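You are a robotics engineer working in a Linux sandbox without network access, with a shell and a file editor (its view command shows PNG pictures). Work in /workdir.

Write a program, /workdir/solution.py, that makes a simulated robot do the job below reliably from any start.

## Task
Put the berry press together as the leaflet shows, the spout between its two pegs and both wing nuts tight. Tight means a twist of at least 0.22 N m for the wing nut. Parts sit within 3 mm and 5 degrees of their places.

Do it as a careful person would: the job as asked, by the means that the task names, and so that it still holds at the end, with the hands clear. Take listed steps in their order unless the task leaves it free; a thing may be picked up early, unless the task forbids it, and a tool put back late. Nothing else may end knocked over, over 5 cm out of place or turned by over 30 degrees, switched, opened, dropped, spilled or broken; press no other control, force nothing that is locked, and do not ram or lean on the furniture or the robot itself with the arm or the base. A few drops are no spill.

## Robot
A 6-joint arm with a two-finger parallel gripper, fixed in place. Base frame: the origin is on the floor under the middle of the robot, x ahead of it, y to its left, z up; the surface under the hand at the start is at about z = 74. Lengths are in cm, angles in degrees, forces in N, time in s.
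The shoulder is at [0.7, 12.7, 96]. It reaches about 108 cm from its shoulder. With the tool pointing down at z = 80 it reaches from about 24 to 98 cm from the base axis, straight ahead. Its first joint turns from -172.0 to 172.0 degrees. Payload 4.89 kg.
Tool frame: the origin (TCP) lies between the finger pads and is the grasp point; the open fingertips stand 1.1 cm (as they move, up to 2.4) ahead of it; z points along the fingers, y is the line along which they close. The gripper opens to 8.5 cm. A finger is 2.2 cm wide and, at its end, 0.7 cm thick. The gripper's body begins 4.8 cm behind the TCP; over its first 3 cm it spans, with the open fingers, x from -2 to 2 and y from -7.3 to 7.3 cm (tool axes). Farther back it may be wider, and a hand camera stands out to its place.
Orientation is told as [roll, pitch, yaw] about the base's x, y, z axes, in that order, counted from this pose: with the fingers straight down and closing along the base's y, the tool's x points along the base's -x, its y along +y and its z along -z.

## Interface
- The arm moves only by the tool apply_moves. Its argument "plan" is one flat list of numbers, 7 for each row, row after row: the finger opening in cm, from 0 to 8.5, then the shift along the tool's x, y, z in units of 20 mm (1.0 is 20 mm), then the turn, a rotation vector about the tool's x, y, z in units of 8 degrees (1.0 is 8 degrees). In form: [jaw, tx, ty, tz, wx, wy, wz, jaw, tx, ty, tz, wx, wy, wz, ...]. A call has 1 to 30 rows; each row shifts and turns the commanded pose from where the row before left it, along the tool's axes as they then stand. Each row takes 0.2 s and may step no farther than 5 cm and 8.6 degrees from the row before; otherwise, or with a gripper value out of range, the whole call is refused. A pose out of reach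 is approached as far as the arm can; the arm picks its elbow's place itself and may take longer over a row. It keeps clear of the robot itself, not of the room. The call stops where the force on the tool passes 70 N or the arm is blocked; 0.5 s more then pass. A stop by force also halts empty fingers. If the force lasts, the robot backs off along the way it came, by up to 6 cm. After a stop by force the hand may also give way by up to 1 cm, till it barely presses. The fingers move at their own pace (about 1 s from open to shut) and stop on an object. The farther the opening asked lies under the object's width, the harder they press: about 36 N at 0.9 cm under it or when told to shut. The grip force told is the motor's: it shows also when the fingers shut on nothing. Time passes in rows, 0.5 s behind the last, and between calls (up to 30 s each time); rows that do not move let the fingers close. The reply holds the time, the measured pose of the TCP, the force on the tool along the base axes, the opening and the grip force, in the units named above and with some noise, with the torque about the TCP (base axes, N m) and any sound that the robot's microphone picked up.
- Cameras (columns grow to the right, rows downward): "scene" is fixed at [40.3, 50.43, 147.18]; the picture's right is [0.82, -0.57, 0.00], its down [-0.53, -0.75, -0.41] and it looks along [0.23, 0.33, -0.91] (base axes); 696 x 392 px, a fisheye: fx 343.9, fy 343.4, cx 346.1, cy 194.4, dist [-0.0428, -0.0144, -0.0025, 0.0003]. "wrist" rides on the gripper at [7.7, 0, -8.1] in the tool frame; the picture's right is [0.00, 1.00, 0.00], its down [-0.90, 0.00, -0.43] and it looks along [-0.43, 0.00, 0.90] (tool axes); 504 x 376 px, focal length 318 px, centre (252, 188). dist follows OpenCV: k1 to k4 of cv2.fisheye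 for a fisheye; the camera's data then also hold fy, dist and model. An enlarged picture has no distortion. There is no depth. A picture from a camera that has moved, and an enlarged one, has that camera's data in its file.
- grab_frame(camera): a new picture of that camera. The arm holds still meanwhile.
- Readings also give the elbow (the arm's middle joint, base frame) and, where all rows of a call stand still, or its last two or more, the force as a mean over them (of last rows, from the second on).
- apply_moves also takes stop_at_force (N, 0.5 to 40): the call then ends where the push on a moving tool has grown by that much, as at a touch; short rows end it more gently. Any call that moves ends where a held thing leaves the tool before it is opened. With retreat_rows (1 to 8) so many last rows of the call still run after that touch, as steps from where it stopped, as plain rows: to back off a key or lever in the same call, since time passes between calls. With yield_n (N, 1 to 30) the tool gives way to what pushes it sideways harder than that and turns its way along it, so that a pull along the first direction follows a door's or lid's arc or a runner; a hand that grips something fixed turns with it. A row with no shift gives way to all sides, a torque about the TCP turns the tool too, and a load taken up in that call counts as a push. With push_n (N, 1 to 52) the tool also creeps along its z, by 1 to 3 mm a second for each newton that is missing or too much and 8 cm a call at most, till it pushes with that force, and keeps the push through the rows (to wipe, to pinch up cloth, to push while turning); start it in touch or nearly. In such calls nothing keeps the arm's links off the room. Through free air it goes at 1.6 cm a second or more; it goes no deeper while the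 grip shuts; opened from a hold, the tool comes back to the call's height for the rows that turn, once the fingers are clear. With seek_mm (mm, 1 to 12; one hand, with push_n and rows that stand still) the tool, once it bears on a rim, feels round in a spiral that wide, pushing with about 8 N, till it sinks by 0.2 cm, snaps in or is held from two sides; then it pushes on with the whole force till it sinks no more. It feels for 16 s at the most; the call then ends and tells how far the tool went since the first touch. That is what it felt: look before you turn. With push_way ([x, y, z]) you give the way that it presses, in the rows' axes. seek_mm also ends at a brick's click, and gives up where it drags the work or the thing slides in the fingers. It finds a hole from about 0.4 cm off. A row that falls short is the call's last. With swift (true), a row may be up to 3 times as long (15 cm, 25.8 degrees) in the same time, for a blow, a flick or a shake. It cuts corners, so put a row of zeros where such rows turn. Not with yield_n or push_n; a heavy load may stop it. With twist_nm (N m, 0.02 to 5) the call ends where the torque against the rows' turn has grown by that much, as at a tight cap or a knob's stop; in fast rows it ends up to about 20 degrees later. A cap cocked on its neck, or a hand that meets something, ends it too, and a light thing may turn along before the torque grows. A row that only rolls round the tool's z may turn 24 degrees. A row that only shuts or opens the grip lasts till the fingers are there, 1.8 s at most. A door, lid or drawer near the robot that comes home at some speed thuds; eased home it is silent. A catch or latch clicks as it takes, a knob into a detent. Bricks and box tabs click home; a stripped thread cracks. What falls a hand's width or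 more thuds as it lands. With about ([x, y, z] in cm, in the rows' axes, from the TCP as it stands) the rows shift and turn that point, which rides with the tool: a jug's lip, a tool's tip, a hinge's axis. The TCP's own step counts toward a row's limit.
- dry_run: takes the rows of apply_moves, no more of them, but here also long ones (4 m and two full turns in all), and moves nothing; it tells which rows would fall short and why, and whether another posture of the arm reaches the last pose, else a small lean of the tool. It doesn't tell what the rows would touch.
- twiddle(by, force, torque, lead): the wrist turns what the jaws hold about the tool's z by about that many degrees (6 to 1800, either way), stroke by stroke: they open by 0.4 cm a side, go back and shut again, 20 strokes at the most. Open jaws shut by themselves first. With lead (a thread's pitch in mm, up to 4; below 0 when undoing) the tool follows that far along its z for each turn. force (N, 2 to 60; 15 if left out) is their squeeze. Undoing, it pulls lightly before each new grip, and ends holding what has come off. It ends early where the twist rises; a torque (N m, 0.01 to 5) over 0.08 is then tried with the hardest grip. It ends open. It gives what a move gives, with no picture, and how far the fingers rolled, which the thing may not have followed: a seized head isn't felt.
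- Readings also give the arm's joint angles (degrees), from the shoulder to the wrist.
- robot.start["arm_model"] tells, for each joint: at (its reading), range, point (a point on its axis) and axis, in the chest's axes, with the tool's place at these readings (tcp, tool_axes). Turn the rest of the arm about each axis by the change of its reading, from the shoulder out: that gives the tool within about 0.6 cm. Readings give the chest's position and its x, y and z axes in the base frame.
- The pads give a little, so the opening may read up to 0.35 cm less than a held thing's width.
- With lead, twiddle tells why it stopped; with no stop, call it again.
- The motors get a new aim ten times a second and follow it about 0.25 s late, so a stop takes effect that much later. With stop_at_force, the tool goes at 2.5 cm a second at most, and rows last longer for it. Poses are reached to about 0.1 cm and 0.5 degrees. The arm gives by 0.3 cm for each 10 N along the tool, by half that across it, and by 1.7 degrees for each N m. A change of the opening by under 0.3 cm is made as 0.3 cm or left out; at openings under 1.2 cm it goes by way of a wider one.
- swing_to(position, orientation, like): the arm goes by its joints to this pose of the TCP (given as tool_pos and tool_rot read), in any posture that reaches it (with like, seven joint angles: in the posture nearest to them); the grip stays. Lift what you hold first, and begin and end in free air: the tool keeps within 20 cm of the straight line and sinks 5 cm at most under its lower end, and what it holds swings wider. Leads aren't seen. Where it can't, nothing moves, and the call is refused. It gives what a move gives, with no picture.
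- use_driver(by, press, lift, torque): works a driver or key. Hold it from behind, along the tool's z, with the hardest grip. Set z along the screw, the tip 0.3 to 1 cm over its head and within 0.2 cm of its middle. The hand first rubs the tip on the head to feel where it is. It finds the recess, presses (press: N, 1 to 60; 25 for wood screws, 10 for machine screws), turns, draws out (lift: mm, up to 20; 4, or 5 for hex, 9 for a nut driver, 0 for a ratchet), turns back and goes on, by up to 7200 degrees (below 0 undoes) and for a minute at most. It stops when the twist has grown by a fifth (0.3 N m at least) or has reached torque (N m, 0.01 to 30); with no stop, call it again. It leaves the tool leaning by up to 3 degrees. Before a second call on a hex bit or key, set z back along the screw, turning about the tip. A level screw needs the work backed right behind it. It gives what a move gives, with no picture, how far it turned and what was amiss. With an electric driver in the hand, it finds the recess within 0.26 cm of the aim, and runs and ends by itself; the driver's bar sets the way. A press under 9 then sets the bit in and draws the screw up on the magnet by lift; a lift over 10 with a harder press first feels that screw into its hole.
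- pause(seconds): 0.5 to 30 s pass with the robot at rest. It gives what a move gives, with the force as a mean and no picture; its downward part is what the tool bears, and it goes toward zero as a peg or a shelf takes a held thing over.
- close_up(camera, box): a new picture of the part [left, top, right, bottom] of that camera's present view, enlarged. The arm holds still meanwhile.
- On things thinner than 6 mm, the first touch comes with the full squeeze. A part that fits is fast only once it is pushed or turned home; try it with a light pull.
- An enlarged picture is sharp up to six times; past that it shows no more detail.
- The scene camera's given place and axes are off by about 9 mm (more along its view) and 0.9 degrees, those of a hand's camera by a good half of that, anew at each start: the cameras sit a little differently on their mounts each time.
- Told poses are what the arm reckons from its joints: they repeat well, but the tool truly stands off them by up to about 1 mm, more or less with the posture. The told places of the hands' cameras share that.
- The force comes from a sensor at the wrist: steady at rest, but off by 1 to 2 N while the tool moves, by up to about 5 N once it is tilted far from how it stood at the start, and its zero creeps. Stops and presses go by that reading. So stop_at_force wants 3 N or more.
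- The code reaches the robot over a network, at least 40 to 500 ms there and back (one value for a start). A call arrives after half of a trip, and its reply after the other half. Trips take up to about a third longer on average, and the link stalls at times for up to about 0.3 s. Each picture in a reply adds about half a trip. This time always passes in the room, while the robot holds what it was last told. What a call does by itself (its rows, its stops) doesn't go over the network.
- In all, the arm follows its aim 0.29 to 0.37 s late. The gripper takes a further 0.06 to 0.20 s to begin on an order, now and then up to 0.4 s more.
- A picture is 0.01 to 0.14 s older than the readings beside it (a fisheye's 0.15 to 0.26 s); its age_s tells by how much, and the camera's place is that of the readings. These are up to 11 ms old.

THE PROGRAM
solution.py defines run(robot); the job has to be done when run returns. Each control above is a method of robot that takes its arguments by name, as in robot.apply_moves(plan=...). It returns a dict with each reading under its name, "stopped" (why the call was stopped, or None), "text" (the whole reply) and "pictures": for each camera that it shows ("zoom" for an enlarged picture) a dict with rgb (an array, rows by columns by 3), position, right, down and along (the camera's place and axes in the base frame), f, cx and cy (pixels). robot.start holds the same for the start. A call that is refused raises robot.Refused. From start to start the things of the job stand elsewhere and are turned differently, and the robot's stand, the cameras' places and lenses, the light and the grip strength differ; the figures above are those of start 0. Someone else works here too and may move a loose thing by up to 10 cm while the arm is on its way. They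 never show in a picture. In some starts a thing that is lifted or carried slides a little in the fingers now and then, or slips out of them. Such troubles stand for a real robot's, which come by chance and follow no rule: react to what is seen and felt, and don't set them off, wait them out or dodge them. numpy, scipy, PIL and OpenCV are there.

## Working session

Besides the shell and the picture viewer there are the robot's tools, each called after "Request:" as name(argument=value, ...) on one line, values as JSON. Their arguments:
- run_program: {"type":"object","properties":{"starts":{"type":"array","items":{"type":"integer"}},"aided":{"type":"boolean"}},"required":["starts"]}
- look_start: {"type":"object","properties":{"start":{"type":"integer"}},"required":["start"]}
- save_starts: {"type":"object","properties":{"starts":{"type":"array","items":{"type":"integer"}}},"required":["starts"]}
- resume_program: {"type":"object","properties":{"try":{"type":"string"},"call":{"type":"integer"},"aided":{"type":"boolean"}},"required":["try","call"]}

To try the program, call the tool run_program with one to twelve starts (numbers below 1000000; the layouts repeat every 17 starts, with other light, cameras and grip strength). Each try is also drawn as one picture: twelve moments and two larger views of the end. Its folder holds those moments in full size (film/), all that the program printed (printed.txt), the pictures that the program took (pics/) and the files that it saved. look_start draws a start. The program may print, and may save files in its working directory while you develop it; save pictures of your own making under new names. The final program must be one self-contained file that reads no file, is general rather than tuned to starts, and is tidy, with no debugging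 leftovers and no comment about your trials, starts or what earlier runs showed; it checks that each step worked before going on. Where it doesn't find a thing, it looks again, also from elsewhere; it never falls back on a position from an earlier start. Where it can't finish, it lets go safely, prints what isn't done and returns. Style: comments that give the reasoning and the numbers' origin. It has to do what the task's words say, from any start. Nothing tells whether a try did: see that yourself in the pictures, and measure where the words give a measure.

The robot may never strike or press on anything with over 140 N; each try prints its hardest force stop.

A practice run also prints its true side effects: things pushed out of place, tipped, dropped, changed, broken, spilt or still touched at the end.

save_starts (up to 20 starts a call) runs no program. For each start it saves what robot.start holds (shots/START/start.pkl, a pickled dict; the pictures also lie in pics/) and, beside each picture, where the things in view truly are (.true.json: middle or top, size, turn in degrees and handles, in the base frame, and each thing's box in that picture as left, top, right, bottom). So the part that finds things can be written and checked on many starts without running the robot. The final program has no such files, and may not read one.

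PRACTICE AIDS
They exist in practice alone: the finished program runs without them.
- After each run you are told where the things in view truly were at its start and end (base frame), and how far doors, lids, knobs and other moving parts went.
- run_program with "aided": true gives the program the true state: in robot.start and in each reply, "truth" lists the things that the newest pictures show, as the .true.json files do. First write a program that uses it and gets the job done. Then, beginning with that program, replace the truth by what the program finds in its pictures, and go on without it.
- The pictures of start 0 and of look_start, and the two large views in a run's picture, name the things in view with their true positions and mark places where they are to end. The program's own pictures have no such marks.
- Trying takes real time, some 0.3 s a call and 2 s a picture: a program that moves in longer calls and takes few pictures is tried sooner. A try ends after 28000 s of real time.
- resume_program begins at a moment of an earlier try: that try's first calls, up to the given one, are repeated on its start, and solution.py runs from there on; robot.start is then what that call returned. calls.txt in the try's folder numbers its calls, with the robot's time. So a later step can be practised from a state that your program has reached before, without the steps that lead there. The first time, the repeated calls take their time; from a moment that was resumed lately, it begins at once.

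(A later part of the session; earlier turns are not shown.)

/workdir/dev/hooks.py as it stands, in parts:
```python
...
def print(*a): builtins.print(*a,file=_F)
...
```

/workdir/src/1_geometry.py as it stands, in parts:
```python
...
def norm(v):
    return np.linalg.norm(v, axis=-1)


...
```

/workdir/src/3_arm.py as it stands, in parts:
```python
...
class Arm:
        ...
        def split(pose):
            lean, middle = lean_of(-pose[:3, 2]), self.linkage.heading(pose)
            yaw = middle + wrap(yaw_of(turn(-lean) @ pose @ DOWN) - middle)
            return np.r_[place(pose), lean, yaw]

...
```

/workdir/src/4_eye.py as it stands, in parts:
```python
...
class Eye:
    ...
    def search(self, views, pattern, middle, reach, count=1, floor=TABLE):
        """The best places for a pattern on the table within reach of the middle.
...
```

```bash
cd /workdir && cat src/5_scene.py
```

```text
# ---------------------------------------------------------------------------------------------
# Finding the things
# ---------------------------------------------------------------------------------------------

LIKELY = 0.35                                 # colour score; a part gives 0.5 to 0.9
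SURE = 0.68                                   # share of edges found; a right fit gives about 0.9
TRACKED, GONE = 0.6, 0.35                     # the same for a thing that should be where it was
UNSEEN = 0.36                                 # what is out of sight is neither found nor gone
MOVED_BY = 13.0                               # someone may move a thing by 10 cm
ROLLS = 40.0                                  # how far a dropped part is likely to get
EVERYWHERE = ([35, 0], 95)                    # a circle round all that the arm can reach


class Scene:
    """What is where, and the ways of looking that keep it known."""

    def __init__(self, arm):
        self.arm, self.things, self.eye = arm, arm.things, Eye(arm)
        self.base = self.holder = None
        self.press, self.stock = [], []       # the base and what is on it; staves in the holder
        self.seen = []                        # things that had a close look since the last setback
        self.spots = []                       # at and between the parts: surely on the table

    def all_of(self, shape):
        return [thing for thing in self.things if thing.shape is shape]

    def forget(self, part):
        """The part is no longer known to be anywhere."""
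        part.handled = True
        for group in (self.press, self.stock, self.seen):
            if part in group:
                group.remove(part)

    def survey(self, offset=0):
        """Pictures of all the table in reach, from two arcs over everything that stands there."""
        arm, views = self.arm, []
        if self.things:
            arm.travel(tool_pose(*(along(self.bearing) * 48)[:2], TABLE + 44, self.bearing))
        else:
            arm.move(at(place(arm.aim) * [1, 1, 0] + UP * (TABLE + 41), arm.aim))
        arm.grip(8.5)                         # the hand is empty, and wide fingers hide least
        bearings = np.arange(-75, 76, 30) * (-1 if self.bearing > 0 else 1) + offset
        for radius, height, lean, arc in ((48, 44, 0, bearings), (66, 42, 18, bearings[::-1])):
            for angle in arc:
                try:
                    arm.travel(tool_pose(*(along(angle) * radius)[:2], TABLE + height, angle, lean))
                except NoWay:
                    continue                  # the neighbouring pictures overlap this one
                views.append(self.eye.snap())
        return views

    @property
    def bearing(self):
        return bearing(place(self.arm.aim))

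    def discover(self):
        """Finds every part roughly, learns how the camera sits, and then finds them better."""
        wanted = [('base', BASE, 1), ('pan', PAN, 1), ('stave holder', HOLDER, 1),
                  ('hoop', HOOP, 1), ('ram', RAM, 1), ('beam', BEAM, 1), ('wing nut', NUT, 2),
                  ('leaflet', LEAFLET, 1)]
        views = []
        for offset in (0, 15):
            views += self.survey(offset)
            found = [(score, Thing(name, shape, pose)) for name, shape, count in wanted
                     for score, pose in self.eye.search(views, PATTERNS[shape], *EVERYWHERE, count)]
            missing = [thing.name for score, thing in found if score < LIKELY]
            if not missing:
                break
        if 'base' in missing or 'stave holder' in missing:
            raise Setback('not found: ' + ', '.join(missing))
        self.things[:] = [thing for _, thing in found]
        self.base, self.holder = self.all_of(BASE) + self.all_of(HOLDER)
        self.press = [self.base]
        self.stock = [Thing('stave', STAVE, self.holder.pose @ slot) for slot in HOLDER_SLOTS]
        self.things += self.stock
        self.calibrate(views)
        for _, thing in found[1:]:
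            near = sorted(views, key=lambda view: norm(place(view.tool) - place(thing.pose)))[:5]
            self.fit_on_table(near, thing, thing.pose, 1.5)
        self.seen = [self.base]
        places = [place(thing.pose) for score, thing in found if score > LIKELY]
        self.spots = [(a + b) / 2 for a, b in combinations(places, 2)]
        self.spots += [place(thing.pose) for score, thing in found
                       if score > LIKELY and thing.shape in (PAN, HOOP, RAM, BEAM)]

    def calibrate(self, survey):
        """Seen from all round, the base tells its own pose and that of the camera on its mount.
        The survey, which has it off the middle of the picture, tells the camera's roll."""
        base, eye, views = self.base, self.eye, []
        for distance, side, lean in ((42, 0, 20), (38, -60, -10), (42, -130, 15), (34, 0, -10),
                                     (38, 60, 15), (42, 130, -10)):
            self.face([base], distance, side, lean)
            views.append(eye.zoom(base.points(), 2.0))
        eye.fit(views + survey, [base], (1.2, 1.2, 0, 0, 0, 3), None, (0.8, 0.8, 1, 0.8, 0.8, 0.8))
        if eye.fit(views + survey, [base], (0.2, 0.2, 0, 0, 0, 0.5), None, (0.3,) * 6) < 0.42:
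            raise Setback('the base does not look as it should')

        def paint_at_pegs(pose):              # the pegs are bare metal, and not placed evenly
            pegs = moved(pose, [[(x, y, PLATE_TOP + z) for x, y in PEGS] for z in (0.4, 0.8, 1.2)])
            return sum(lookup(view.colour('green'), view.project(pegs, eye.mount), 0.5).sum()
                       for view in views)
        base.pose = min((base.pose @ half for half in turns(360, 180)), key=paint_at_pegs)

    def face(self, group, distance=38, side=0, lean=5):
        """Brings the camera to where it sees the things best, near the asked side and lean."""
        points = np.vstack([thing.points() for thing in group])
        middle = (points.min(0) + points.max(0)) / 2
        obstacles, hiding = self.arm.obstacles(), self.arm.obstacles(skip=group)
        options = []
        for farther, aside, tipped in product((0, 6), (0, 30, -30, 60, -60), (0, 12, -12, 24, 36)):
            pose = viewing_pose(middle, distance + farther, bearing(middle) + side + aside,
                                lean + tipped)
            if self.arm.room(pose, obstacles, 8.5, self.arm.cargo()) > 2:
                hidden = hiding.hide(points[::4] + 0.3 * UP, moved(pose, CAMERA_AT), 0).mean()
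                cost = 3 * hidden + farther / 10 + abs(aside) / 60 + abs(tipped) / 40
                options.append((cost, pose))
        for _, pose in sorted(options, key=lambda option: option[0])[:5]:
            try:
                self.arm.travel(pose)
            except NoWay:
                continue
            if self.arm.held is None and self.arm.jaw < 8.5:
                self.arm.grip(8.5)
            return
        raise NoWay(f'the camera finds no place to see the {group[0].name} from')

    def group_of(self, thing):
        if thing is self.holder:
            return [thing] + self.stock
        return self.press if thing is self.base else [thing]

    def fit_on_table(self, views, thing, pose, reach=0.8):
        yaw = np.degrees(1.2 * reach / np.percentile(norm(thing.shape.edges[:, :2]), 80))
        starts = [pose @ variant for variant in PATTERNS[thing.shape].variants]
        return self.eye.best_fit(views, self.group_of(thing), starts,
                                 (reach, reach, 0, 0, 0, min(yaw, 14)))

    def candidates(self, views, thing, middle, reach):
        """Where the colours hint that the thing stands, best first, but not where its twin is."""
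        if thing.shape not in PATTERNS:
            return []
        twins = [other.middle() for other in self.all_of(thing.shape) if other is not thing]
        found = self.eye.search(views, PATTERNS[thing.shape], middle, reach, 2)
        if thing.handled and norm((place(self.base.pose) - thing.middle())[:2]) < ROLLS:
            found += self.eye.search(views, PATTERNS[thing.shape], place(self.base.pose), 12,
                                     floor=TABLE + PLATE_TOP + 0.4)     # on the plate or its pegs
            found.sort(key=lambda result: -result[0])
        likely = LIKELY / 3 if thing is self.base else LIKELY     # the press hides most of it
        poses = [pose for score, pose in found
                 if score > likely and all(norm((twin - place(pose))[:2]) > 2 for twin in twins)]
        if thing in (self.base, self.holder):     # they look the same turned round, but weren't
            return [pose @ turn(UP * 180 * (pose[:3, 0] @ thing.pose[:3, 0] < 0)) for pose in poses]
        return poses

    def find(self, thing):
        subject = self.holder if thing in self.stock else thing
        if subject not in self.seen:
            self.locate(subject)
            self.seen.append(subject)

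    def hints(self, views, thing, middle, reach):
        """Poses that the colours hint at: on its foot, and any way up if it was handled."""
        poses = self.candidates(views, thing, middle, reach)[:2]
        if thing.handled:
            poses += self.eye.search_freely(views, thing, thing.middle(), min(reach, ROLLS))
        if thing.handled and reach > ROLLS:
            poses += self.eye.search_freely(views, thing, middle, reach)
        return poses

    def whereabouts(self, thing):
        """Where to look closely for a thing: about where it was, then by a new survey."""
        def apart(poses):                     # one close look takes in 6 cm all round
            return [pose for k, pose in enumerate(poses)
                    if all(norm(place(pose - earlier)) > 6 for earlier in poses[:k])]

        last = thing.pose
        if thing.handled:
            views = self.look_round([thing], 42, 30)
            yield from apart(self.hints(views, thing, thing.middle(), 22))[:3]
        yield last
        yield from apart(self.hints(self.survey(15), thing, *EVERYWHERE))[:5]

    def locate(self, thing):
        if thing is self.base and self.track(self.look_round([thing], 38, 3), thing) > TRACKED:
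            return
        group, last = self.group_of(thing), thing.pose
        for pose in self.whereabouts(thing):
            carry(group, pose)
            with suppress(NoWay):
                if (self.locate_fallen(thing) if thing.handled
                        else any(self.locate_upright(thing, side) for side in (0, 60, -60))):
                    return
            carry(group, last)
        thing.handled = thing not in (self.base, self.holder)     # it may have been knocked over
        raise Setback(f'the {thing.name} is not to be found')

    def locate_upright(self, thing, side):
        """Finds a thing that stands on the table near where it is believed to be."""
        group, last = self.group_of(thing), thing.pose
        self.face(group, 38, side)
        for pose in self.candidates([self.eye.snap()], thing, thing.middle(), MOVED_BY):
            outline = []
            for variant in PATTERNS[thing.shape].variants:
                carry(group, pose @ variant)
                outline += [member.points() for member in group]
            if norm((pose - last)[:2, 3]) > 5:
                self.face(group, 38, side)
            if self.fit_on_table([self.eye.zoom(np.vstack(outline))], thing, pose) > SURE:
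                return True
        carry(group, last)
        return False

    def locate_fallen(self, thing):
        """Finds a part in any pose close to where it is believed to be."""
        views, size = self.look_round([thing], 30, 3.5), norm(np.ptp(thing.corners(), axis=0))
        starts = [thing.pose] + self.hints(views, thing, thing.middle(), size / 2 + 2)[:12]
        if thing.shape is STAVE:              # it may have dropped back into a slot
            starts += [self.holder.pose @ slot for slot in HOLDER_SLOTS]
        else:                                 # its turn is told only once the rest fits
            self.fit_freely(views, thing, starts)
            starts = [thing.pose @ variant for variant in PATTERNS[thing.shape].variants]
        found = self.fit_freely(views, thing, starts) > SURE
        if thing.shape in (STAVE, BEAM) and tilt_of(thing.pose) > 90:
            thing.pose = thing.pose @ end_over_end(thing.shape)
        return found

    def fit_freely(self, views, thing, starts):
        """Fits all of a pose from each start, letting the edges stray by about 0.5 cm. Only such
        poses count in which the thing rests on something, and is not inside another one."""
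        sizes = thing.shape.edges[:, :3].var(0)
        spread = (0.4, 0.4, 0.4, *np.minimum(np.degrees(0.4 / np.sqrt(sizes.sum() - sizes)), 12))
        bearers = self.arm.obstacles([thing])
        massive = self.arm.obstacles([thing, self.holder] + self.all_of(PAN))     # these have slots
        overlap = 0.25 if thing.shape is STAVE else 1.25     # a rod may pass through the others
        results = []
        for thing.pose in starts:
            frame = at(thing.middle(), thing.pose)
            support = self.eye.best_fit(views, [thing], [thing.pose], spread, frame)
            rests = thing.distance(bearers) < 0.6
            inside = massive.distance(thing.middle()[None])[0] < -overlap
            results.append((support if rests and not inside else 0.0, thing.pose))
        support, thing.pose = max(results, key=lambda result: result[0])
        if thing.corners()[:, 2].min() < TABLE + 0.25:
            thing.pose = thing.on_table(thing.pose)
        return support

    def look_round(self, parts, distance, margin):
        """Views of the parts from two sides and from straight above."""
        views = []
        for side, lean in ((-50, 15), (50, 15), (0, -13)):
            self.face(parts, distance, side, lean)
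            views.append(self.eye.zoom(np.vstack([part.points() for part in parts]), margin))
        return views

    def track(self, views, bearer):
        """Fits the base or the pan anew, or else the whole press, and moves all of the press
        with it: it may have been pushed, and each posture of the arm errs in its own way.
        Gives the share of the edges that were found."""
        before, best, spread = bearer.pose, 0.0, (0.45, 0.45, 0.15, 0, 0, 1.5)
        press = sorted(self.press, key=lambda thing: thing is not bearer)
        for group in ([bearer], press):
            best = max(best, self.eye.best_fit(views, group, [before], spread))
            after = bearer.pose
            carry(group, before)
            if best > TRACKED:
                carry(press, after)
                break
        return best

    def fit_held(self, views, slide):
        """Fits the held part. Mostly it has only slid down between the pads, by up to slide; that
        it has swivelled or slid sideways is believed only where that fits much better."""
        arm, thing, down = self.arm, self.arm.held, min(slide, 0.45)
        starts = [shift(-UP * slid) @ arm.pose @ arm.hold for slid in np.arange(0, slide, 0.6)]
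        pads, needed = flat(*moved(arm.pose, UP), bearing(arm.pose[:3, 1]) + 90), 0.5
        for spread in ((0.1, 0.35, down, 3, 3, 1.5), (0.6, 0.35, down, 3, 9, 1.5)):
            support = self.eye.best_fit(views, [thing], starts, spread, pads)
            if support > needed:
                arm.hold, needed = inv(arm.pose) @ thing.pose, support + 0.13
        thing.pose = arm.pose @ arm.hold

    def inspect(self, parts, distance=30):
        """Looks at parts on the press; gives the views."""
        views = self.look_round(parts, distance, 3.0)
        if self.track(views, self.base) < GONE:
            raise Setback('the press is not where it was')
        return views

    def measure(self, views, part, starts=()):
        """Fits a part on the press; tells whether it is there. A stave can only lean.

        An empty seat has edges too, so the part's colour has to show as well. A single view is
        the easiest to mislead, and has to be clear in both.
        """
        before = part.pose
        edges, colour = (0.5, 0.15) if len(views) > 1 else (SURE, 0.45)
        if part.shape is STAVE:
            spread, frame = (0.15, 0.1, 0.05, 5, 1, 1), part.pose
        else:
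            spread, frame = (0.5, 0.5, 0.5, 3, 3, 3), shift(part.middle())
        there = (self.eye.best_fit(views, [part], [before, *starts], spread, frame) > edges
                 and self.eye.showing(views, part) > colour)
        part.pose, after = before, part.pose
        if there:                             # the staves go where their pockets go
            carry([part] + [other for other in self.press
                            if part.shape is PAN and other.shape is STAVE], after)
        return there
```

```bash
cd /workdir && grep -n -i "ram" src/2_shapes.py; cat dev/hooks.py; cat tmp/plan.py; cat runs/083_start122/printed.txt | tail -30
```

```text
13:RAM_SEAT, RAM_HEIGHT = 2.24, 12.0             # the ram stands on the pan's middle plate
14:BEAM_SEAT, BEAM_HEIGHT = PLATE_TOP + RAM_SEAT + RAM_HEIGHT, 2.2
140:def ram_shape():
143:    shape.solid(polygon(16, 1.57), 1.83, RAM_HEIGHT)
146:    shape.circle(0, 0, RAM_HEIGHT, 1.6, crease=True, count=24)
147:    shape.rod(0, 0, 2.2, RAM_HEIGHT, 1.6, spacing=0.5)
191:HOOP, RAM, BEAM, NUT = hoop_shape(), ram_shape(), beam_shape(), nut_shape()

# ======================= development hooks =======================
import pickle, traceback, time as _time
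KINDS={'juice pan':PAN,'press stave':STAVE,'basket hoop':HOOP,'press ram':RAM,'press beam':BEAM,'wing nut':NUT,'berry press base':BASE,'stave holder':HOLDER,'leaflet':LEAFLET}
DEV=dict(views=[],fits=[],truth=[],calls=0,job=None)
import builtins
_F=open('dev.txt','w',buffering=1)
def print(*a): builtins.print(*a,file=_F)
def _log(*a):
    print(f"[{DEV['calls']} {DEV['job'].arm.reading['time_s']:.0f}s v{len(DEV['views'])-1}]",*a)
class _Robot:
    def __init__(s,r): s.r=r; s.start=r.start; s.Refused=r.Refused
    def __getattr__(s,n):
        f=getattr(s.r,n)
        def g(**k):
            DEV['calls']+=1; r=f(**k)
            if r.get('pictures') and 'truth' in r:
                DEV['truth']=r['truth']
                if DEV.get('step')==0:
                    T=DEV.setdefault('t0',[]); T+=[t for t in r['truth'] if not any(u['name']==t['name'] and norm(np.subtract(u['centre'],t['centre']))<1 for u in T)]; pickle.dump(T,open('truth0.pkl','wb'))
            if n=='dry_run' and 'fall short' in r['text']: _log('   DRY',r['text'][:200].replace('\n',' '))
            if n!='dry_run':
                t=r['text']; known=('time_s','tool_','ft_','finger_gap','grasp_force','joint','elbow','chest')
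                extra=[l for l in t.split('\n') if l and not l.startswith(known+('mean force',))]
                if n=='apply_moves' and extra: _log('   >',' | '.join(extra).replace("; the commanded pose now lies on the row's line, as far along as the tool got",'').replace('the force on the tool changed by as much as was asked','FORCE').replace('; the commanded pose is now the measured one','')[:230],r['tool_pos'],r['ft_force'],r['ft_torque'][2],r['finger_gap'])
            return r
        return g
_view_of=Eye.view_of
def view_of(s,reply,name):
    v=_view_of(s,reply,name); p=reply['pictures'][name]; v.no=len(DEV['views']); v.truth=reply.get('truth',[])
    DEV['views'].append(dict(pic=dict(p,rgb=cv2.imencode('.jpg',p['rgb'],[1,97])[1]),tool=v.tool,gap=s.arm.gap,truth=v.truth)); return v
Eye.view_of=view_of
def true_mid(th):
    c=np.vstack(th.shape.corners); m=(c.min(0)+c.max(0))/2
    if th.shape is PAN: m=np.array([0,-1.8,1.42])
    return moved(th.pose,m)
def versus(th,truth):
    T=[t for t in truth if KINDS.get(t['name']) is th.shape]
    if not T: return ''
    m=true_mid(th); t=min(T,key=lambda t:norm(m-t['centre'])); per={HOOP:45,RAM:1e-3,PAN:360,BASE:360}.get(th.shape,180)
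    e=m-t['centre']; return f"err({e[0]:.2f},{e[1]:.2f},{e[2]:.2f} w{wrap(yaw_of(th.pose)-t['yaw'],per):.1f} t{tilt_of(th.pose):.1f}/{t['tilt']})"
_best_fit=Eye.best_fit
def best_fit(s,views,group,starts,spread,frame=None):
    rec=dict(views=[v.no for v in views],group=[s.things.index(g) for g in group],things=[(t.name,[k for k,v in KINDS.items() if v is t.shape][0],t.pose) for t in s.things],starts=starts,spread=spread,frame=frame,mount=s.mount)
    b=group[0].pose; q=_best_fit(s,views,group,starts,spread,frame); rec['result']=[g.pose for g in group]; DEV['fits'].append(rec)
    d=inv(frame if frame is not None else shift(place(b))); d=d@group[0].pose@inv(b)@inv(d)
    _log(f"  fit{len(DEV['fits'])-1} {group[0].name}{'+' if len(group)>1 else ''} {q:.2f} by",np.round(place(d),2),np.round(rotvec(d),1),versus(group[0],views[-1].truth)); return q
Eye.best_fit=best_fit
def report(truth=None):
    job=DEV['job']; truth=truth or DEV['truth']; B=job.scene.base.pose; out=[]
    tb=[t for t in truth if t['name']=='berry press base']
    if tb: B=at(np.r_[tb[0]['centre'][:2],TABLE],B) if norm((place(B)-tb[0]['centre'])[:2])>.15 else B
    for t in truth:
        p=moved(inv(B),t['centre']); S=KINDS.get(t['name']); w=t['yaw']-yaw_of(B)
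        if abs(p[0])>12 or abs(p[1])>9 or S is BASE: continue
        if S is STAVE:
            a=round(bearing(p)/45)*45; e=p-along(a)*5.7; out.append(f"s{a%360}({e@along(a):.2f},{e@along(a+90):.2f},{p[2]-8.5:.1f} t{t['tilt']})")
        else:
            e=p-{PAN:[0,-1.8,4.02],HOOP:[0,0,13.15],RAM:[0,0,10.84],BEAM:[0,0,17.94],NUT:[np.sign(p[0])*10.4,0,20.26]}.get(S,0)
            out.append(f"{t['name'].split()[-1]}({e[0]:.2f},{e[1]:.2f},{e[2]:.2f} w{wrap(w,{HOOP:45,BEAM:180,PAN:360}.get(S,1e-3)):.0f} t{t['tilt']})")
    _log('TRUE',' '.join(sorted(out)))
def _wrap(cls,name,after=None):
    f=getattr(cls,name)
    def g(s,*a,**k):
        _log(name,*[getattr(x,'name',x) for x in a if isinstance(x,(Thing,int,float))]); r=f(s,*a,**k)
        if after: after(s,r,*a)
        return r
    setattr(cls,name,g)
def _chosen(s,r,part,seat,*a):
    g=part.pose@seat.pose; _log(f'  grip {seat.kind} cost {seat.cost:.1f} at',np.round(place(g),1))
_wrap(Hand,'take',_chosen); _wrap(Hand,'make_handy'); _wrap(Hand,'put'); _wrap(Hand,'park'); _wrap(Job,'press_down'); _wrap(Job,'spread'); _wrap(Job,'screw'); _wrap(Scene,'locate'); _wrap(Scene,'survey'); _wrap(Scene,'locate_fallen',lambda s,r,th:_log('  fallen?',r,np.round(place(th.pose),1),versus(th,DEV['truth']))); _wrap(Scene,'inspect',lambda *a:report()); _wrap(Scene,'calibrate',lambda s,r,*a:_log('  base',versus(s.base,DEV['truth']),np.round(place(s.eye.mount),2),np.round(rotvec(s.eye.mount),2)))
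def _lost(s,*a):
    r=s.arm.robot.grab_frame(camera='scene')['truth']+s.arm.robot.grab_frame(camera='wrist')['truth']
    _log('AROUND',sorted({(t['name'].split()[-1],*t['centre'],t['yaw'],t['tilt']) for t in r if t['tilt']>3 or norm((place(s.arm.pose)-t['centre'])[:2])<9 and t['name']!='berry press base'}))
_wrap(Hand,'recover',_lost)
_wrap(Hand,'aim_at',lambda s,*a:_log('  load',s.arm.reading['ft_force'],s.arm.reading['grasp_force'],s.arm.gap))
_init=Job.__init__
def init(s,robot): _init(s,robot); DEV['job']=s
Job.__init__=init
_run=run
def run(robot):
    t0=_time.process_time()
    try: _run(_Robot(robot))
    except Exception: print('CRASH',traceback.format_exc()[-900:]); builtins.print('CRASH',traceback.format_exc()[-120:])
    try:
        r=robot.grab_frame(camera='wrist'); T=r.get('truth',[]); r=robot.grab_frame(camera='scene'); T+=[t for t in r.get('truth',[]) if t not in T]
        if T: report(T)
    except Exception as e: print('no report',e)
    pickle.dump(dict(views=DEV['views'],fits=DEV['fits'],start={k:v for k,v in robot.start.items() if k!='pictures'}),open('log.pkl','wb')); print(f'cpu {_time.process_time()-t0:.0f}s')

def _state(job):
    sc,arm=job.scene,job.arm; ix=lambda L:[sc.things.index(t) for t in L]
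    return dict(things=[(t.name,[k for k,v in KINDS.items() if v is t.shape][0],t.pose) for t in sc.things],press=ix(sc.press),stock=ix(sc.stock),seen=ix(sc.seen),spots=sc.spots,seats=[(sc.things.index(p),sc.things.index(q.bearer),q.poses) for p,q in job.seats.items()],mount=job.scene.eye.mount,aim=arm.aim,jaw=arm.jaw,calls=DEV['calls'])
_persist=Job.persist
def persist(s,step,*a):
    if step.__name__!='recover':
        k=DEV['step']=DEV.get('step',-1)+1
        if not DEV.get('first',0)<=k<=DEV.get('last',99): return True
        _log('==== STEP',k,step.__name__,*a)
        if s.scene.things: pickle.dump(_state(s),open(f'state{k}.pkl','wb'))
    return _persist(s,step,*a)
Job.persist=persist
def load_state(job,path):
    d=pickle.load(open(path,'rb')); sc,arm=job.scene,job.arm
    sc.things[:]=[Thing(n,KINDS[k],p) for n,k,p in d['things']]; T=sc.things
    sc.press=[T[i] for i in d['press']]; sc.stock=[T[i] for i in d['stock']]; sc.seen=[T[i] for i in d['seen']]; sc.spots=d['spots']; job.seats={T[i]:Seat(T[j],P,0,0) for i,j,P in d['seats']}
    sc.base,sc.holder=sc.all_of(BASE)+sc.all_of(HOLDER); job.scene.eye.mount=d['mount']; arm.aim=d['aim']; arm.jaw=d['jaw']; DEV['calls']=d['calls']; job.scene.eye.snap()

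_miss=Seat.miss
_inplace=Job.in_place
def in_place(s,part,views):
    r=_inplace(s,part,views); _log('  placed?',part.name,r,np.round(s.seats[part].miss(part),2),round(tilt_of(part.pose),1)); return r
Job.in_place=in_place
_rest=Arm.rest
def rest(s):
    r=_rest(s); _log('  rest torque',r['ft_torque'][2],'roll',s.roll,'force',r['ft_force']); return r
Arm.rest=rest
_wrap(Job,'nut_height',lambda s,r,*a:_log('  nut height',round(r,2)))
_note=Arm.note
def note(s,reading):
    h=s.held
    try: _note(s,reading)
    except Setback: _log('SLIP',h.name,np.round(place(h.pose),1),'tool',reading['tool_pos']); raise
Arm.note=note
_gauge=Hand.gauge
def gauge(s,seat,hold):
    seen=(s.arm.hold-hold)[2,3]; _gauge(s,seat,hold); _log(f'  GAUGE seen {seen:.2f} felt {(s.arm.hold-hold)[2,3]:.2f}')
Hand.gauge=gauge
_release=Hand.release
def release(s):
    a=s.arm; _log(f'  SHORT {a.held.name} {(a.pose@a.hold-a.held.pose)[2,3]:.2f}'); _release(s)
Hand.release=release
_showing=Eye.showing
def showing(s,views,th):
    r=_showing(s,views,th); _log(f'  COLOUR {th.name} {len(views)} {r:.2f}'); return r
Eye.showing=showing
_wrap(Job,'push_pan_back',lambda s,r,*a:_log('  PUSHED' if r else '  pan ok',np.round(place(inv(s.scene.base.pose)@s.one(PAN).pose),2)))
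# offline planning test with a kinematic fake robot and a perfect eye
import sys,time,glob,pickle,json,cv2,numpy as np
np.set_printoptions(suppress=True,precision=1,linewidth=170)
exec(''.join(open(f).read() for f in sorted(glob.glob('/workdir/src/[0-9]_*.py'))))
from scipy.spatial.transform import Rotation as Rot
KINDS={'juice pan':PAN,'press stave':STAVE,'basket hoop':HOOP,'press ram':RAM,'press beam':BEAM,'wing nut':NUT,'berry press base':BASE,'stave holder':HOLDER,'leaflet':LEAFLET}
def pose_of(t):
    S=KINDS[t['name']]; P=flat(*t['centre'][:2],t['foot_top_z'][0],t['yaw'])
    if S is PAN: P=P@shift([0,1.8,0])
    if S is LEAFLET: P=P@shift([0,-9.65,0])
    return P
def layouts():
    L={}
    for f in glob.glob('/workdir/runs/03[89]_start*/data.pkl'):
        k=int(f.split('start')[1].split('/')[0]); L[k]=pickle.load(open(f,'rb'))['truth']
    for f in glob.glob('/workdir/runs/*/truth0.pkl'):
        k=int(f.split('start')[1].split('/')[0])%17; L.setdefault(k,pickle.load(open(f,'rb')))
    return L
class Fake:
    class Refused(Exception): pass
    def __init__(s,k):
        s.start=pickle.load(open(f'/workdir/shots/{k}/start.pkl','rb')); s.P=None; s.gap=8.5; s.t=0; s.calls=0
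    def reading(s,stopped=None):
        r=Rot.from_matrix((s.P@DOWN)[:3,:3]).as_euler('xyz',degrees=True); sol=s.job.arm.linkage.solve(s.P)
        return {'tool_pos':list(place(s.P)),'tool_rot':list(r),'finger_gap':s.gap,'stopped':stopped,'text':'' if sol else 'out of reach','joint angles':[0]*6+[sol[0] if sol else 0],'ft_torque':[0,0,s.tq],'time_s':s.t,'ft_force':[0,0,0],'grasp_force':0}
    tq=0
    def apply_moves(s,plan,**k):
        s.calls+=1
        for r in np.reshape(plan,(-1,7)):
            assert norm(r[1:4])*2<=5.0 and (norm(r[4:])*8<=8.6 or norm(r[4:6])<1e-6 and abs(r[6])*8<=24),r
            s.P=s.P@shift(r[1:4]*2)@turn(r[4:]*8); s.t+=.2
        g=s.job.hand.grip; s.gap=r[0] if r[0]>0 else (g.width if g else 2.16)
        return s.reading()
    def dry_run(s,plan): return {'text':''}
    def pause(s,seconds): return s.reading()
def make(k,T):
    r=Fake(k); job=Job(r); r.job=job; r.P=job.arm.pose; sc=job.scene
    sc.things[:]=[Thing(t['name'].split()[-1],KINDS[t['name']],pose_of(t)) for t in T]
    sc.base,sc.holder=sc.all_of(BASE)+sc.all_of(HOLDER); sc.press=[sc.base]; sc.stock=sc.all_of(STAVE); sc.seen=[sc.base]
    pl=[place(t.pose) for t in sc.things if t.shape is not STAVE]; sc.spots=[(a+b)/2 for a,b in combinations(pl,2)]+[place(t.pose) for t in sc.things if t.shape in (PAN,HOOP,RAM,BEAM)]
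    sc.eye.snap=lambda:None; sc.eye.showing=lambda *a:1; sc.eye.zoom=lambda *a:None; sc.eye.best_fit=lambda v,g,st,*a:(carry(g,st[0]),1.0)[1]
    sc.locate=lambda th:sc.face(sc.group_of(th))
    job.arm.move(at(place(job.arm.aim)*[1,1,0]+UP*(TABLE+41),job.arm.aim))
    def screw(nut,a,f=job.screw):
        f(nut,min(a,200)); nut.pose=at(place(job.seats[nut].pose()),nut.pose); return True
    job.screw=screw
    return job
if __name__=='__main__':
    L=layouts()
    for k in map(int,sys.argv[1:]) if sys.argv[1:] else sorted(L):
        t0=time.time(); job=make(k,L[k]); out=[]; tk=job.hand.take
        def take(part,g):
            if part.shape is not STAVE or g.cost>.8: out.append(f"{part.name}:{g.kind}/{g.cost:.1f}")
            return tk(part,g)
        job.hand.take=take; st=job.steps(); job.steps=lambda:st[1:]
        print(k,end=' '); job.run(); print('   ',*out,f'{job.arm.robot.t:.0f}s {time.time()-t0:.0f}cpu',flush=True)
```

```bash
cd /workdir && sed -n 20,80p src/2_shapes.py; sed -n 138,150p src/2_shapes.py; grep -n -E "SLIP|Setback|fallen\?|AROUND|make_handy|Not done" runs/083_start122/dev.txt | cut -c1-220 | tail -40
```

```text
    """Corners of a regular polygon that has a flat towards +x."""
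    radius = apothem / np.cos(np.pi / sides)
    return [[x, y] + radius * along((k + 0.5) * 360 / sides)[:2] for k in range(sides)]


def rectangle(half_x, half_y, x=0.0, y=0.0):
    return [(x + half_x * i, y + half_y * j) for i, j in ((1, -1), (1, 1), (-1, 1), (-1, -1))]


class Shape:
    """A part as convex solids (for collisions and hidden lines) and as points on its edges.

    An edge point is a row of: place, direction, the normals of the two faces that meet there,
    the radius by which the edge is rounded, and whether it shows when both faces are seen.
    A point with no faces lies on the axis of a rod and stands for one side of its outline.
    """

    def __init__(self):
        self.solids, self.corners, self.edges = [], [], np.zeros((0, 14))

    def solid(self, outline, low, high, pose=np.eye(4)):
        outline = np.array(outline, float)
        sides = unit(np.roll(outline, -1, 0) - outline)
        normals = np.vstack([np.c_[sides[:, 1], -sides[:, 0], 0 * sides[:, 0]], UP, -UP])
        offsets = np.r_[(normals[:-2, :2] * outline).sum(1), high, -low]
        self.solids.append(np.c_[normals, -offsets] @ inv(pose))
        self.corners.append(moved(pose, [(*p, z) for z in (low, high) for p in outline]))

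    def line(self, a, b, face1, face2, radius=0.0, crease=False, spacing=0.7):
        a, b = np.array(a, float), np.array(b, float)
        count = max(2, round(norm(b - a) / spacing))
        rows = [[*(a + (b - a) * (k + 1) / (count + 1)), *unit(b - a), *face1, *face2, radius,
                 crease] for k in range(count)]
        self.edges = np.vstack([self.edges, rows])

    def circle(self, x, y, z, radius, up=1, out=1, crease=False, count=32):
        rows = [[*([x, y, z] + radius * e), *np.cross(UP, e), *(e * out), *(UP * up), 0, crease]
                for e in map(along, np.arange(count) * 360 / count)]
        self.edges = np.vstack([self.edges, rows])

    def rod(self, x, y, low, high, radius, spacing=1.0):
        for side in (1, -1):
            self.line([x, y, low], [x, y, high], 0 * UP, 0 * UP, side * radius, spacing=spacing)

    def octagon(self, z, apothem, up=1, out=1, crease=False, half=None):
        half = half or apothem * np.tan(np.pi / 8)
        for e in map(along, range(0, 360, 45)):
            middle, side = e * apothem + UP * z, np.cross(UP, e) * half
            self.line(middle - side, middle + side, e * out, UP * up, 0, crease)

    def box(self, middle, half, radius=0.0, crease=False, spacing=(0.8, 0.8, 0.8)):
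        self.solid(rectangle(*half[:2], *middle[:2]), middle[2] - half[2], middle[2] + half[2])
        for i, s, t in product(range(3), (1, -1), (1, -1)):
            way, face1, face2 = np.roll(np.eye(3), -i, 0) * [[1], [s], [t]]
            centre, reach = middle + (face1 + face2) * half, way * (half[i] - radius)
            self.line(centre - reach, centre + reach, face1, face2, radius, crease, spacing[i])


def base_shape():
    shape = Shape()
    shape.box([0, 0, PLATE_TOP / 2], [12.5, 9.5, PLATE_TOP / 2], 0.3)


def ram_shape():
    shape = Shape()
    shape.solid(polygon(24, 4.88), 0, 1.83)
    shape.solid(polygon(16, 1.57), 1.83, RAM_HEIGHT)
    shape.circle(0, 0, 1.83, 4.92, count=48)
    shape.circle(0, 0, 0, 4.92, up=-1, count=48)
    shape.circle(0, 0, RAM_HEIGHT, 1.6, crease=True, count=24)
    shape.rod(0, 0, 2.2, RAM_HEIGHT, 1.6, spacing=0.5)
    return shape


629:[895 1774s v219]   fallen? False [70.9  4.  74. ] err(29.71,-94.59,2.72 w-0.0 t0.2/107)
645:[905 1798s v222]   fallen? False [38.8 93.5 79.3] err(0.11,0.06,0.10 w-0.0 t108.3/107)
661:[914 1816s v225]   fallen? False [37.  98.1 78.9] err(0.32,-4.41,2.21 w-0.0 t84.0/107)
668:[924 1842s v228]   fallen? False [119.6 -12.   81. ] err(74.77,-106.79,0.91 w-0.0 t117.9/107)
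669:Setback: the ram is not to be found.
671:[926 1842s v228] AROUND [('ram', 41.2, 98.6, 77.3, -91.0, 107)]
679:[953 1899s v237]   fallen? False [36.  60.4 74.3] err(-5.28,-37.96,2.95 w-0.0 t3.0/107)
695:[962 1917s v240]   fallen? False [38.7 93.3 79.2] err(0.01,-0.10,0.16 w-0.0 t107.2/107)
711:[971 1937s v243]   fallen? False [38.8 93.4 77.3] err(-0.78,-1.53,4.44 w0.0 t42.0/107)
717:[1019 2032s v258]   fallen? False [39.5 52.1 74.2] err(-1.79,-46.76,2.94 w-0.0 t2.9/107)
722:[1028 2051s v261]   fallen? False [71.3  4.5 74.1] err(30.04,-94.14,2.75 w-0.0 t0.6/107)
738:[1038 2076s v264]   fallen? True [38.8 93.5 79.2] err(0.11,0.07,0.11 w-0.0 t107.8/107)
739:[1038 2076s v264] make_handy ram
740:Setback: there is no way to hold the ram.
742:[1040 2076s v264] AROUND [('ram', 41.2, 98.6, 77.3, -91.0, 107)]
761:[1067 2135s v273]   fallen? False [38.8 93.5 79.2] err(0.10,0.03,0.07 w-0.0 t108.1/107)
777:[1076 2156s v276]   fallen? False [38.7 93.2 79.2] err(-0.01,-0.18,0.15 w-0.0 t107.4/107)
783:[1124 2254s v291]   fallen? False [39.3 51.7 74.1] err(-1.86,-46.95,2.78 w0.0 t1.0/107)
788:[1133 2273s v294]   fallen? False [71.3  4.3 74.1] err(30.05,-94.18,2.76 w-0.0 t0.7/107)
804:[1143 2297s v297]   fallen? False [38.8 93.3 79.2] err(0.03,-0.13,0.13 w0.0 t107.2/107)
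820:[1152 2318s v300]   fallen? False [36.2 96.5 78.9] err(0.99,-2.93,1.69 w0.0 t89.0/107)
829:[1162 2344s v303]   fallen? False [123.5  -8.9  81.4] err(78.86,-103.64,1.10 w0.0 t120.2/107)
830:Setback: the ram is not to be found.
832:[1164 2344s v303] AROUND [('ram', 41.2, 98.6, 77.3, -91.0, 107)]
851:[1191 2402s v312]   fallen? False [38.8 93.5 79.2] err(0.11,0.03,0.06 w0.0 t108.1/107)
867:[1200 2423s v315]   fallen? True [38.8 93.5 79.2] err(0.10,0.03,0.09 w0.0 t107.8/107)
868:[1200 2423s v315] make_handy ram
869:Setback: there is no way to hold the ram.
871:[1202 2423s v315] AROUND [('ram', 41.2, 98.6, 77.3, -91.0, 107)]
890:[1229 2483s v324]   fallen? False [38.7 93.3 79.2] err(0.00,-0.10,0.14 w0.0 t107.2/107)
906:[1238 2504s v327]   fallen? False [38.7 93.3 79.2] err(0.03,-0.10,0.15 w0.0 t107.2/107)
922:[1247 2525s v330]   fallen? False [38.8 93.5 79.2] err(0.10,0.03,0.07 w0.0 t107.9/107)
928:[1295 2621s v345]   fallen? False [39.5 51.4 74. ] err(-1.66,-47.18,2.73 w-0.0 t0.3/107)
934:[1304 2640s v348]   fallen? False [70.9  4.4 74. ] err(29.75,-94.21,2.71 w-0.0 t0.1/107)
950:[1314 2664s v351]   fallen? False [38.8 93.3 79.2] err(0.02,-0.14,0.16 w0.0 t107.2/107)
966:[1323 2682s v354]   fallen? False [36.6 97.2 79.1] err(-0.27,-5.03,3.62 w-0.0 t71.9/107)
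973:[1333 2712s v357]   fallen? False [114.1  -8.5  78.6] err(68.89,-103.18,3.45 w-0.0 t69.0/107)
974:Setback: the ram is not to be found.
977:[1335 2712s v357] AROUND [('ram', 41.2, 98.6, 77.3, -91.0, 107)]
978:Not done: put the ram in, put the beam on, run the wing nuts on, tighten the wing nuts, see that every part is in its place.
```

```bash
cd /workdir && cat src/3_arm.py
```

```text
# ---------------------------------------------------------------------------------------------
# The arm
# ---------------------------------------------------------------------------------------------

CAMERA_AT = np.array([7.7, 0.0, -8.1])        # in the tool frame, from the robot's description
CAMERA_WAY = unit(np.array([-0.43, 0.0, 0.90]))
ROLL_LIMIT = 171.0                            # the last joint ends at 175 degrees
PADS_GIVE = 0.35                              # the opening may read this much under a part's width
MARGINS = (3.0, 1.5)                          # room kept round everything on the way: wish, need


def fingertip(opening):
    """How far the fingertips stand ahead of the TCP; found by touching the table."""
    return np.interp(opening, [0, 2.6, 5, 7, 8.5], [2.46, 2.42, 2.14, 1.66, 1.13])


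def hand_balls(opening):
    """Fingers, links, body and camera as rows of x, y, z and radius in the tool frame."""
    half, tip = opening / 2, fingertip(opening)
    side = [(x, half + 0.35, tip - 0.35, 0.35) for x in (-0.8, 0, 0.8)]
    side += [(x, half + 0.7, tip - back, 0.7) for x in (-0.5, 0.5) for back in (1.2, 2.3, 3.4)]
    side += [(0, half + 1.3, tip - 5.0, 1.5), (0, 2.9 + 0.5 * half, -4.6, 1.9),
             (0, 4.3 + 0.25 * half, -7.0, 2.1)]
    middle = [(0, 0, -7, 2.4), (0, 0, -10.5, 4.3), (0, 0, -14, 4.3), (0, 0, -17.5, 4.5),
              (-4, 0, -12, 2.5), (5.5, 0, -12, 2.2)]
    side += [(x, 0.75, z, 1.15) for x, z in ((7.35, -8.5), (8.7, -9.1), (8, -9.8), (9.35, -10.5))]
    return np.array(side + [(x, -y, z, r) for x, y, z, r in side] + middle)


def finger_solids(opening):
    """What the fingers hide from the camera, a little enlarged."""
    half, tip = opening / 2, fingertip(opening)
    shape = Shape()
    for s in (1, -1):
        shape.solid(rectangle(1.3, 0.9, 0, s * (half + 0.75)), tip - 4, tip + 0.2)
        shape.solid(rectangle(2.1, 4.0, 0, s * (half + 3.85)), -7.5, tip - 3.3)
    return shape


class Linkage:
    """Closed-form inverse kinematics of the six joints, with lengths from robot.start."""

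    def __init__(self, start):
        model = start['arm_model']
        points = np.array(model['point']) + start['chest position']
        across = np.array(model['axis'][1])
        self.root = points[0]
        self.upper_side, self.fore_side, self.wrist_side = (points[[1, 3, 5]] - self.root) @ across
        self.upper = norm(np.cross(points[3] - points[1], across))
        self.fore = norm(np.cross(points[4] - points[3], across))
        self.wrist = abs((points[6] - points[5]) @ model['axis'][5])
        self.hand = (model['tcp'] - np.array(model['point'][5])) @ model['axis'][6]

    def heading(self, pose):
        """The first joint's angle for a pose of the tool."""
        out = place(pose) - self.hand * pose[:3, 2] - self.root
        return bearing(out) - np.degrees(np.arcsin(min(1, self.wrist_side / norm(out[:2]))))

    def solve(self, pose):
        """The last joint's angle, the spare reach and balls round the links; None out of reach."""
        wrist = place(pose) - self.hand * pose[:3, 2]
        ahead = along(self.heading(pose))
        left = np.cross(UP, ahead)
        spoke = unit(np.cross(pose[:3, 2], left))
        roll = np.degrees(np.arctan2(pose[:3, 1] @ spoke, -pose[:3, 0] @ spoke))
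        end = wrist - self.wrist * spoke - self.root
        x, z = end @ ahead, end[2]
        span = np.hypot(x, z)
        spare = self.upper + self.fore - span
        if spare < 0.5 or x < 10:
            return None
        if abs(pose[:3, 2] @ left) > 0.93:    # pointing sideways, the wrist flips or is at its end
            return None
        rise = np.arctan2(z, x) + np.arccos((self.upper ** 2 + span ** 2 - self.fore ** 2)
                                            / (2 * self.upper * span))
        if rise > np.radians(112):            # leaning back further, the elbow meets the body
            return None
        elbow = self.root + self.upper * (np.cos(rise) * ahead + np.sin(rise) * UP)
        fore_end = self.root + x * ahead + z * UP
        links = [(self.root + self.upper_side * left, elbow + self.upper_side * left, 8),
                 (elbow + self.fore_side * left, fore_end + self.fore_side * left, 10),
                 (fore_end, fore_end + self.wrist_side * left, 3),
                 (fore_end + self.wrist_side * left, wrist, 3)]
        centres = np.vstack([np.linspace(a, b, count) for a, b, count in links])
        return roll, spare, np.c_[centres, np.full(len(centres), 6.8)]    # the links' thickness


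class Arm:
    """Moves the tool. Rows are steps from the commanded pose, so that pose is tracked here."""

    def __init__(self, robot, things):
        self.robot, self.things = robot, things
        self.linkage = Linkage(robot.start)
        self.reading = robot.start
        self.aim = self.pose
        self.jaw = 8.5
        self.held, self.hold, self.width = None, None, 0.0    # hold: its pose in the tool frame

    @property
    def pose(self):
        roll, pitch, yaw = self.reading['tool_rot']
        return flat(*self.reading['tool_pos'], yaw) @ turn(EY * pitch) @ turn(EX * roll) @ DOWN

    @property
    def gap(self):
        return self.reading['finger_gap']

    @property
    def roll(self):
        return self.reading['joint angles'][-1]

    def note(self, reading):
        """Takes in a reply, and notices when the held thing has turned or gone."""
        self.reading = reading
        if self.held is None:
            return
        self.held.pose = self.pose @ self.hold
        if self.gap < self.width - PADS_GIVE - 0.1 or 'left the tool' in (reading['stopped'] or ''):
            self.reading = self.robot.pause(seconds=1.0)     # the time the fingers need to shut
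            self.aim, self.width = self.pose, self.gap
            if self.gap > 0.25:
                raise Setback(f'the {self.held.name} turned in the fingers')
            lost, self.held = self.held, None
            lost.pose = lost.on_table(lost.pose)
            raise Setback(f'the {lost.name} slipped out of the fingers')

    # ----- plain moves

    def line(self, start, goal, step, angle, ease=False):
        """Poses along a straight line, turning the way that the last joint allows."""
        def split(pose):
            lean, middle = lean_of(-pose[:3, 2]), self.linkage.heading(pose)
            yaw = middle + wrap(yaw_of(turn(-lean) @ pose @ DOWN) - middle)
            return np.r_[place(pose), lean, yaw]

        a, b = split(start), split(goal)
        size = max(norm(b[:3] - a[:3]) / step, norm(b[3:] - a[3:]) / angle, 1e-3)
        count = int(np.ceil(1.6 * size + 1 if ease else size))
        shares = np.arange(1, count + 1) / count
        if ease:                              # the arm lags its aim: stop at corners, not cut them
            shares = (1 - np.cos(np.pi * shares)) / 2
        return [shift(c[:3]) @ turn(c[3:6]) @ turn(UP * c[6]) @ DOWN
                for c in a + np.outer(shares, b - a)]

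    def rows(self, path):
        steps = [inv(a) @ b for a, b in zip([self.aim] + path, path)]
        return [float(v) for s in steps for v in (self.jaw, *place(s) / 2, *rotvec(s) / 8)]

    def follow(self, path, **stops):
        """Runs a path; tells whether one of the stops that were asked for ended it."""
        for first in range(0, len(path), 30):
            part = path[first:first + 30]
            reading = self.robot.apply_moves(plan=self.rows(part), **stops)
            self.aim = part[-1]
            self.note(reading)
            if reading['stopped'] or 'out of reach' in reading['text']:
                self.aim = self.pose
                if stops and 'asked' in (reading['stopped'] or ''):
                    return True
                raise Setback(f"the arm stopped short ({reading['stopped'] or 'out of reach'})")
        return False

    def move(self, goal, step=4.4):
        self.follow(self.line(self.aim, goal, step, 7.8, ease=True))

    def rise(self, height, step=2.0):
        self.move(shift(UP * height) @ self.aim, step)

    def settle(self, goal, within=0.05):
        """Moves to the goal and takes out what the joints' friction leaves of the way."""
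        if not np.allclose(goal, self.aim):
            self.move(goal, 2.0)
        for _ in range(3):
            miss = place(goal) - place(self.pose)
            twist = rotvec(goal @ inv(self.pose))
            if norm(miss) < within and norm(twist) < 5 * within:
                break
            self.follow([at(place(self.aim) + miss, turn(twist) @ self.aim)])
            self.aim = goal

    def touch(self, goal, force, step=0.3):
        """Goes slowly towards the goal; tells whether it met something on the way.

        The force reading can jump as the tool starts, so a stop far from the goal is tried again.
        """
        for _ in range(2):
            met = self.follow(self.line(self.aim, goal, step, 2.0), stop_at_force=force)
            if not met or norm(place(goal) - place(self.pose)) < 0.9:
                break
        return met

    def twist(self, angle, pitch, step, **stops):
        """Rolls about the tool's axis, clockwise from above, and follows a thread down."""
        shares = np.linspace(0, angle, int(np.ceil(abs(angle) / step)) + 1)[1:]
        return self.follow([self.aim @ flat(0, 0, pitch * a / 360, a) for a in shares], **stops)

    def rest(self):
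        """A reading whose forces are means, taken after they have settled."""
        self.note(self.robot.pause(seconds=1.5))
        return self.reading

    def grip(self, opening):
        self.jaw = opening
        self.follow([self.aim])

    def let_go(self, opening):
        self.held = None
        self.grip(opening)

    # ----- moves that keep clear of the things

    def obstacles(self, skip=(), floor=TABLE):
        table = np.array([[0, 0, 1, -floor]])
        return Solids([table] + [solid for thing in self.things for solid in thing.planes()
                                 if thing is not self.held and thing not in skip])

    def room(self, pose, obstacles, opening, cargo=None):
        """The least distance of arm, hand and cargo from the obstacles; -inf out of reach."""
        solved = self.linkage.solve(pose)
        if solved is None or abs(solved[0]) > ROLL_LIMIT:
            return -np.inf
        hand = hand_balls(opening)
        if cargo is not None:
            hand = np.vstack([hand, cargo])
        balls = np.vstack([solved[2], np.c_[moved(pose, hand[:, :3]), hand[:, 3]]])
        if (balls[:, 2] - balls[:, 3]).min() < TABLE - 0.1:
            return -np.inf
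        return (obstacles.distance(balls[:, :3]) - balls[:, 3]).min()

    def ease(self, pose):
        """0 to 1: how far a pose is from the end of the reach (6 cm) and of the roll (25 deg)."""
        roll, spare, _ = self.linkage.solve(pose)
        return min(1, spare / 6, (ROLL_LIMIT - abs(roll)) / 25)

    def cargo(self):
        if self.held is None:
            return None
        points = moved(self.hold, self.held.shape.edges[::2, :3])
        return np.c_[points, np.full(len(points), 0.1)]

    def routes(self, goal):
        """Lists of corners from here to the goal, shortest first: straight, or up and over."""
        def above(pose, height, back):
            inward = -unit(place(pose) * [1, 1, 0])
            return at(np.r_[place(pose)[:2], max(height, pose[2, 3])] + inward * back, pose)

        found = [[goal]]
        heights = np.arange(min(self.aim[2, 3], goal[2, 3]), TABLE + 48, 3.0)
        for height, back1, back2 in product(heights, (0, 7, 16, -7), (0, 7, 16, -7)):
            up, down = above(self.aim, height, back1), above(goal, height, back2)
            if self.linkage.solve(up) is None or self.linkage.solve(down) is None:
                continue
            found.append([up, down, goal])
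            if back1 == back2 or 0 in (back1, back2):
                halfway = self.line(up, down, 1e3, 1e3, ease=True)[0]
                for radius in (46, 60):       # round the front of the press, or clear of the body
                    way = along((bearing(place(up)) + bearing(place(down))) / 2) * radius
                    found.append([up, at(way + UP * halfway[2, 3], halfway), down, goal])

        def length(corners):
            points = np.array([place(pose) for pose in [self.aim] + corners])
            return norm(np.diff(points, axis=0)).sum() + 3 * len(corners)
        return sorted(found, key=length)

    def travel(self, goal, step=4.4):
        """Goes to the goal by the shortest of the routes that is clear of all known things."""
        obstacles, cargo = self.obstacles(), self.cargo()
        opening = max(self.gap, self.jaw)
        near_start, near_goal = (self.room(end, obstacles, opening, cargo) - 0.15
                                 for end in (self.aim, goal))
        if not np.isfinite(near_goal):
            raise NoWay('a pose is out of reach')
        known = {}

        def funnel(pose, end, room):          # a tight place is left and entered steeply
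            aside = norm((pose - end)[:2, 3]) + 0.15 * norm(rotvec(pose @ inv(end)))
            return room + 0.4 * aside

        def clear(a, b, margin):
            key = (a.tobytes(), b.tobytes(), margin)
            if key not in known:
                poses = self.line(a, b, 1.5, 6.0)
                known[key] = all(self.room(pose, obstacles, opening, cargo)
                                 >= min(funnel(pose, a, near_start) if a is self.aim else margin,
                                        funnel(pose, b, near_goal) if b is goal else margin, margin)
                                 for pose in poses[::5] + poses)
            return known[key]

        def paths():
            for margin, corners in product(MARGINS, self.routes(goal)):
                legs = [(a, b) for a, b in zip([self.aim] + corners, corners)
                        if not np.allclose(a, b, atol=1e-3)]
                if all(clear(a, b, margin) for a, b in legs):
                    yield [pose for a, b in legs for pose in self.line(a, b, step, 7.8, ease=True)]

        for path in islice(paths(), 80):      # only the robot knows where its own body is
            sparse = path[::-(len(path) // 30 + 1)][::-1]
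            if not path or 'fall short' not in self.robot.dry_run(plan=self.rows(sparse))['text']:
                self.follow(path)
                return
        raise NoWay('there is no clear way for the arm')


def viewing_pose(target, distance, yaw, lean=0.0):
    """The tool pose that has the target in the middle of the part of the picture that the
    fingers leave free, which lies 12 degrees over the camera's axis."""
    pose = tool_pose(0, 0, 0, yaw, lean)
    way = moved(pose @ turn(EY * 12), CAMERA_WAY)
    return at(target - way * distance - moved(pose, CAMERA_AT), pose)
```

```bash
cd /workdir && cat > tmp/fs.py <<'E'
import glob,re,collections,numpy as np
R=collections.defaultdict(list)
for f in sorted(glob.glob('runs/0[6-8]*_start*/dev.txt')):
    L=open(f).read().split('\n'); cur=None
    for l in L:
        if '] locate_fallen' in l: cur=[]
        elif cur is not None and re.search(r' fit\d+ ',l):
            m=re.search(r' fit\d+ [a-z +]+ (\d\.\d\d) by',l); e=re.search(r'err\(([-\d.]+),([-\d.]+),([-\d.]+) w\S+ t([\d.]+)/(\d+)',l)
            cur.append((float(m.group(1)),e.groups() if e else None))
        elif 'fallen?' in l and cur:
            e=re.search(r'err\(([-\d.]+),([-\d.]+),([-\d.]+) w\S+ t([\d.]+)/(\d+)',l)
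            name=nm
            if e:
                v=np.array(e.groups(),float); good=np.linalg.norm(v[:3])<0.8
                c=[s for s,g in cur if g and np.abs(np.array(g,float)-v)[[0,1,3]].max()<0.06]
            else: good=None; c=[s for s,g in cur]
            R[name,good].append((max(c or [0]),f[5:-8]))
            cur=None
        m=re.search(r'\] locate_fallen (.*)',l)
        if m: nm=m.group(1)
for k in sorted(R,key=str):
    v=sorted(R[k]); print(k,len(v),[s for s,_ in (v[:14] if k[1] else v[-14:])])
E
python3 tmp/fs.py; ls runs/083_start122/
```

```text
('beam', np.True_) 7 [0, 0, 0, 0, 0.86, 0.9, 0.95]
('hoop', np.True_) 5 [0.79, 0.79, 0.84, 0.86, 0.86]
('pan', np.False_) 29 [0.45, 0.5, 0.5, 0.52, 0.53, 0.55, 0.56, 0.61, 0.63, 0.65, 0.66, 0.67, 0.68, 0.74]
('pan', np.True_) 21 [0.69, 0.73, 0.82, 0.82, 0.82, 0.82, 0.83, 0.83, 0.83, 0.84, 0.84, 0.84, 0.84, 0.85]
('ram', np.False_) 58 [0.24, 0.24, 0.25, 0.26, 0.27, 0.28, 0.3, 0.34, 0.36, 0.36, 0.36, 0.36, 0.36, 0.41]
('ram', np.True_) 45 [0.61, 0.63, 0.64, 0.65, 0.65, 0.65, 0.66, 0.66, 0.66, 0.66, 0.66, 0.66, 0.66, 0.66]
('stave', np.False_) 7 [0.0, 0, 0.0, 0, 0.0, 0.26, 0.33]
('stave', np.True_) 46 [0, 0.0, 0, 0, 0.8, 0.81, 0.81, 0.81, 0.83, 0.85, 0.85, 0.85, 0.86, 0.87]
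('wing nut', np.False_) 38 [0.0, 0.24, 0.24, 0.31, 0.32, 0.33, 0.34, 0.36, 0.36, 0.44, 0.45, 0.52, 0.64, 0.65]
('wing nut', np.True_) 17 [0.83, 0.84, 0.86, 0.87, 0.87, 0.87, 0.89, 0.89, 0.91, 0.91, 0.91, 0.92, 0.92, 0.92]
calls.txt
dev.txt
film
film.png
log.pkl
pics
printed.txt
solution.py
state1.pkl
state10.pkl
state11.pkl
state12.pkl
state13.pkl
state2.pkl
state3.pkl
state4.pkl
state5.pkl
state6.pkl
state7.pkl
state8.pkl
state9.pkl
truth0.pkl
```

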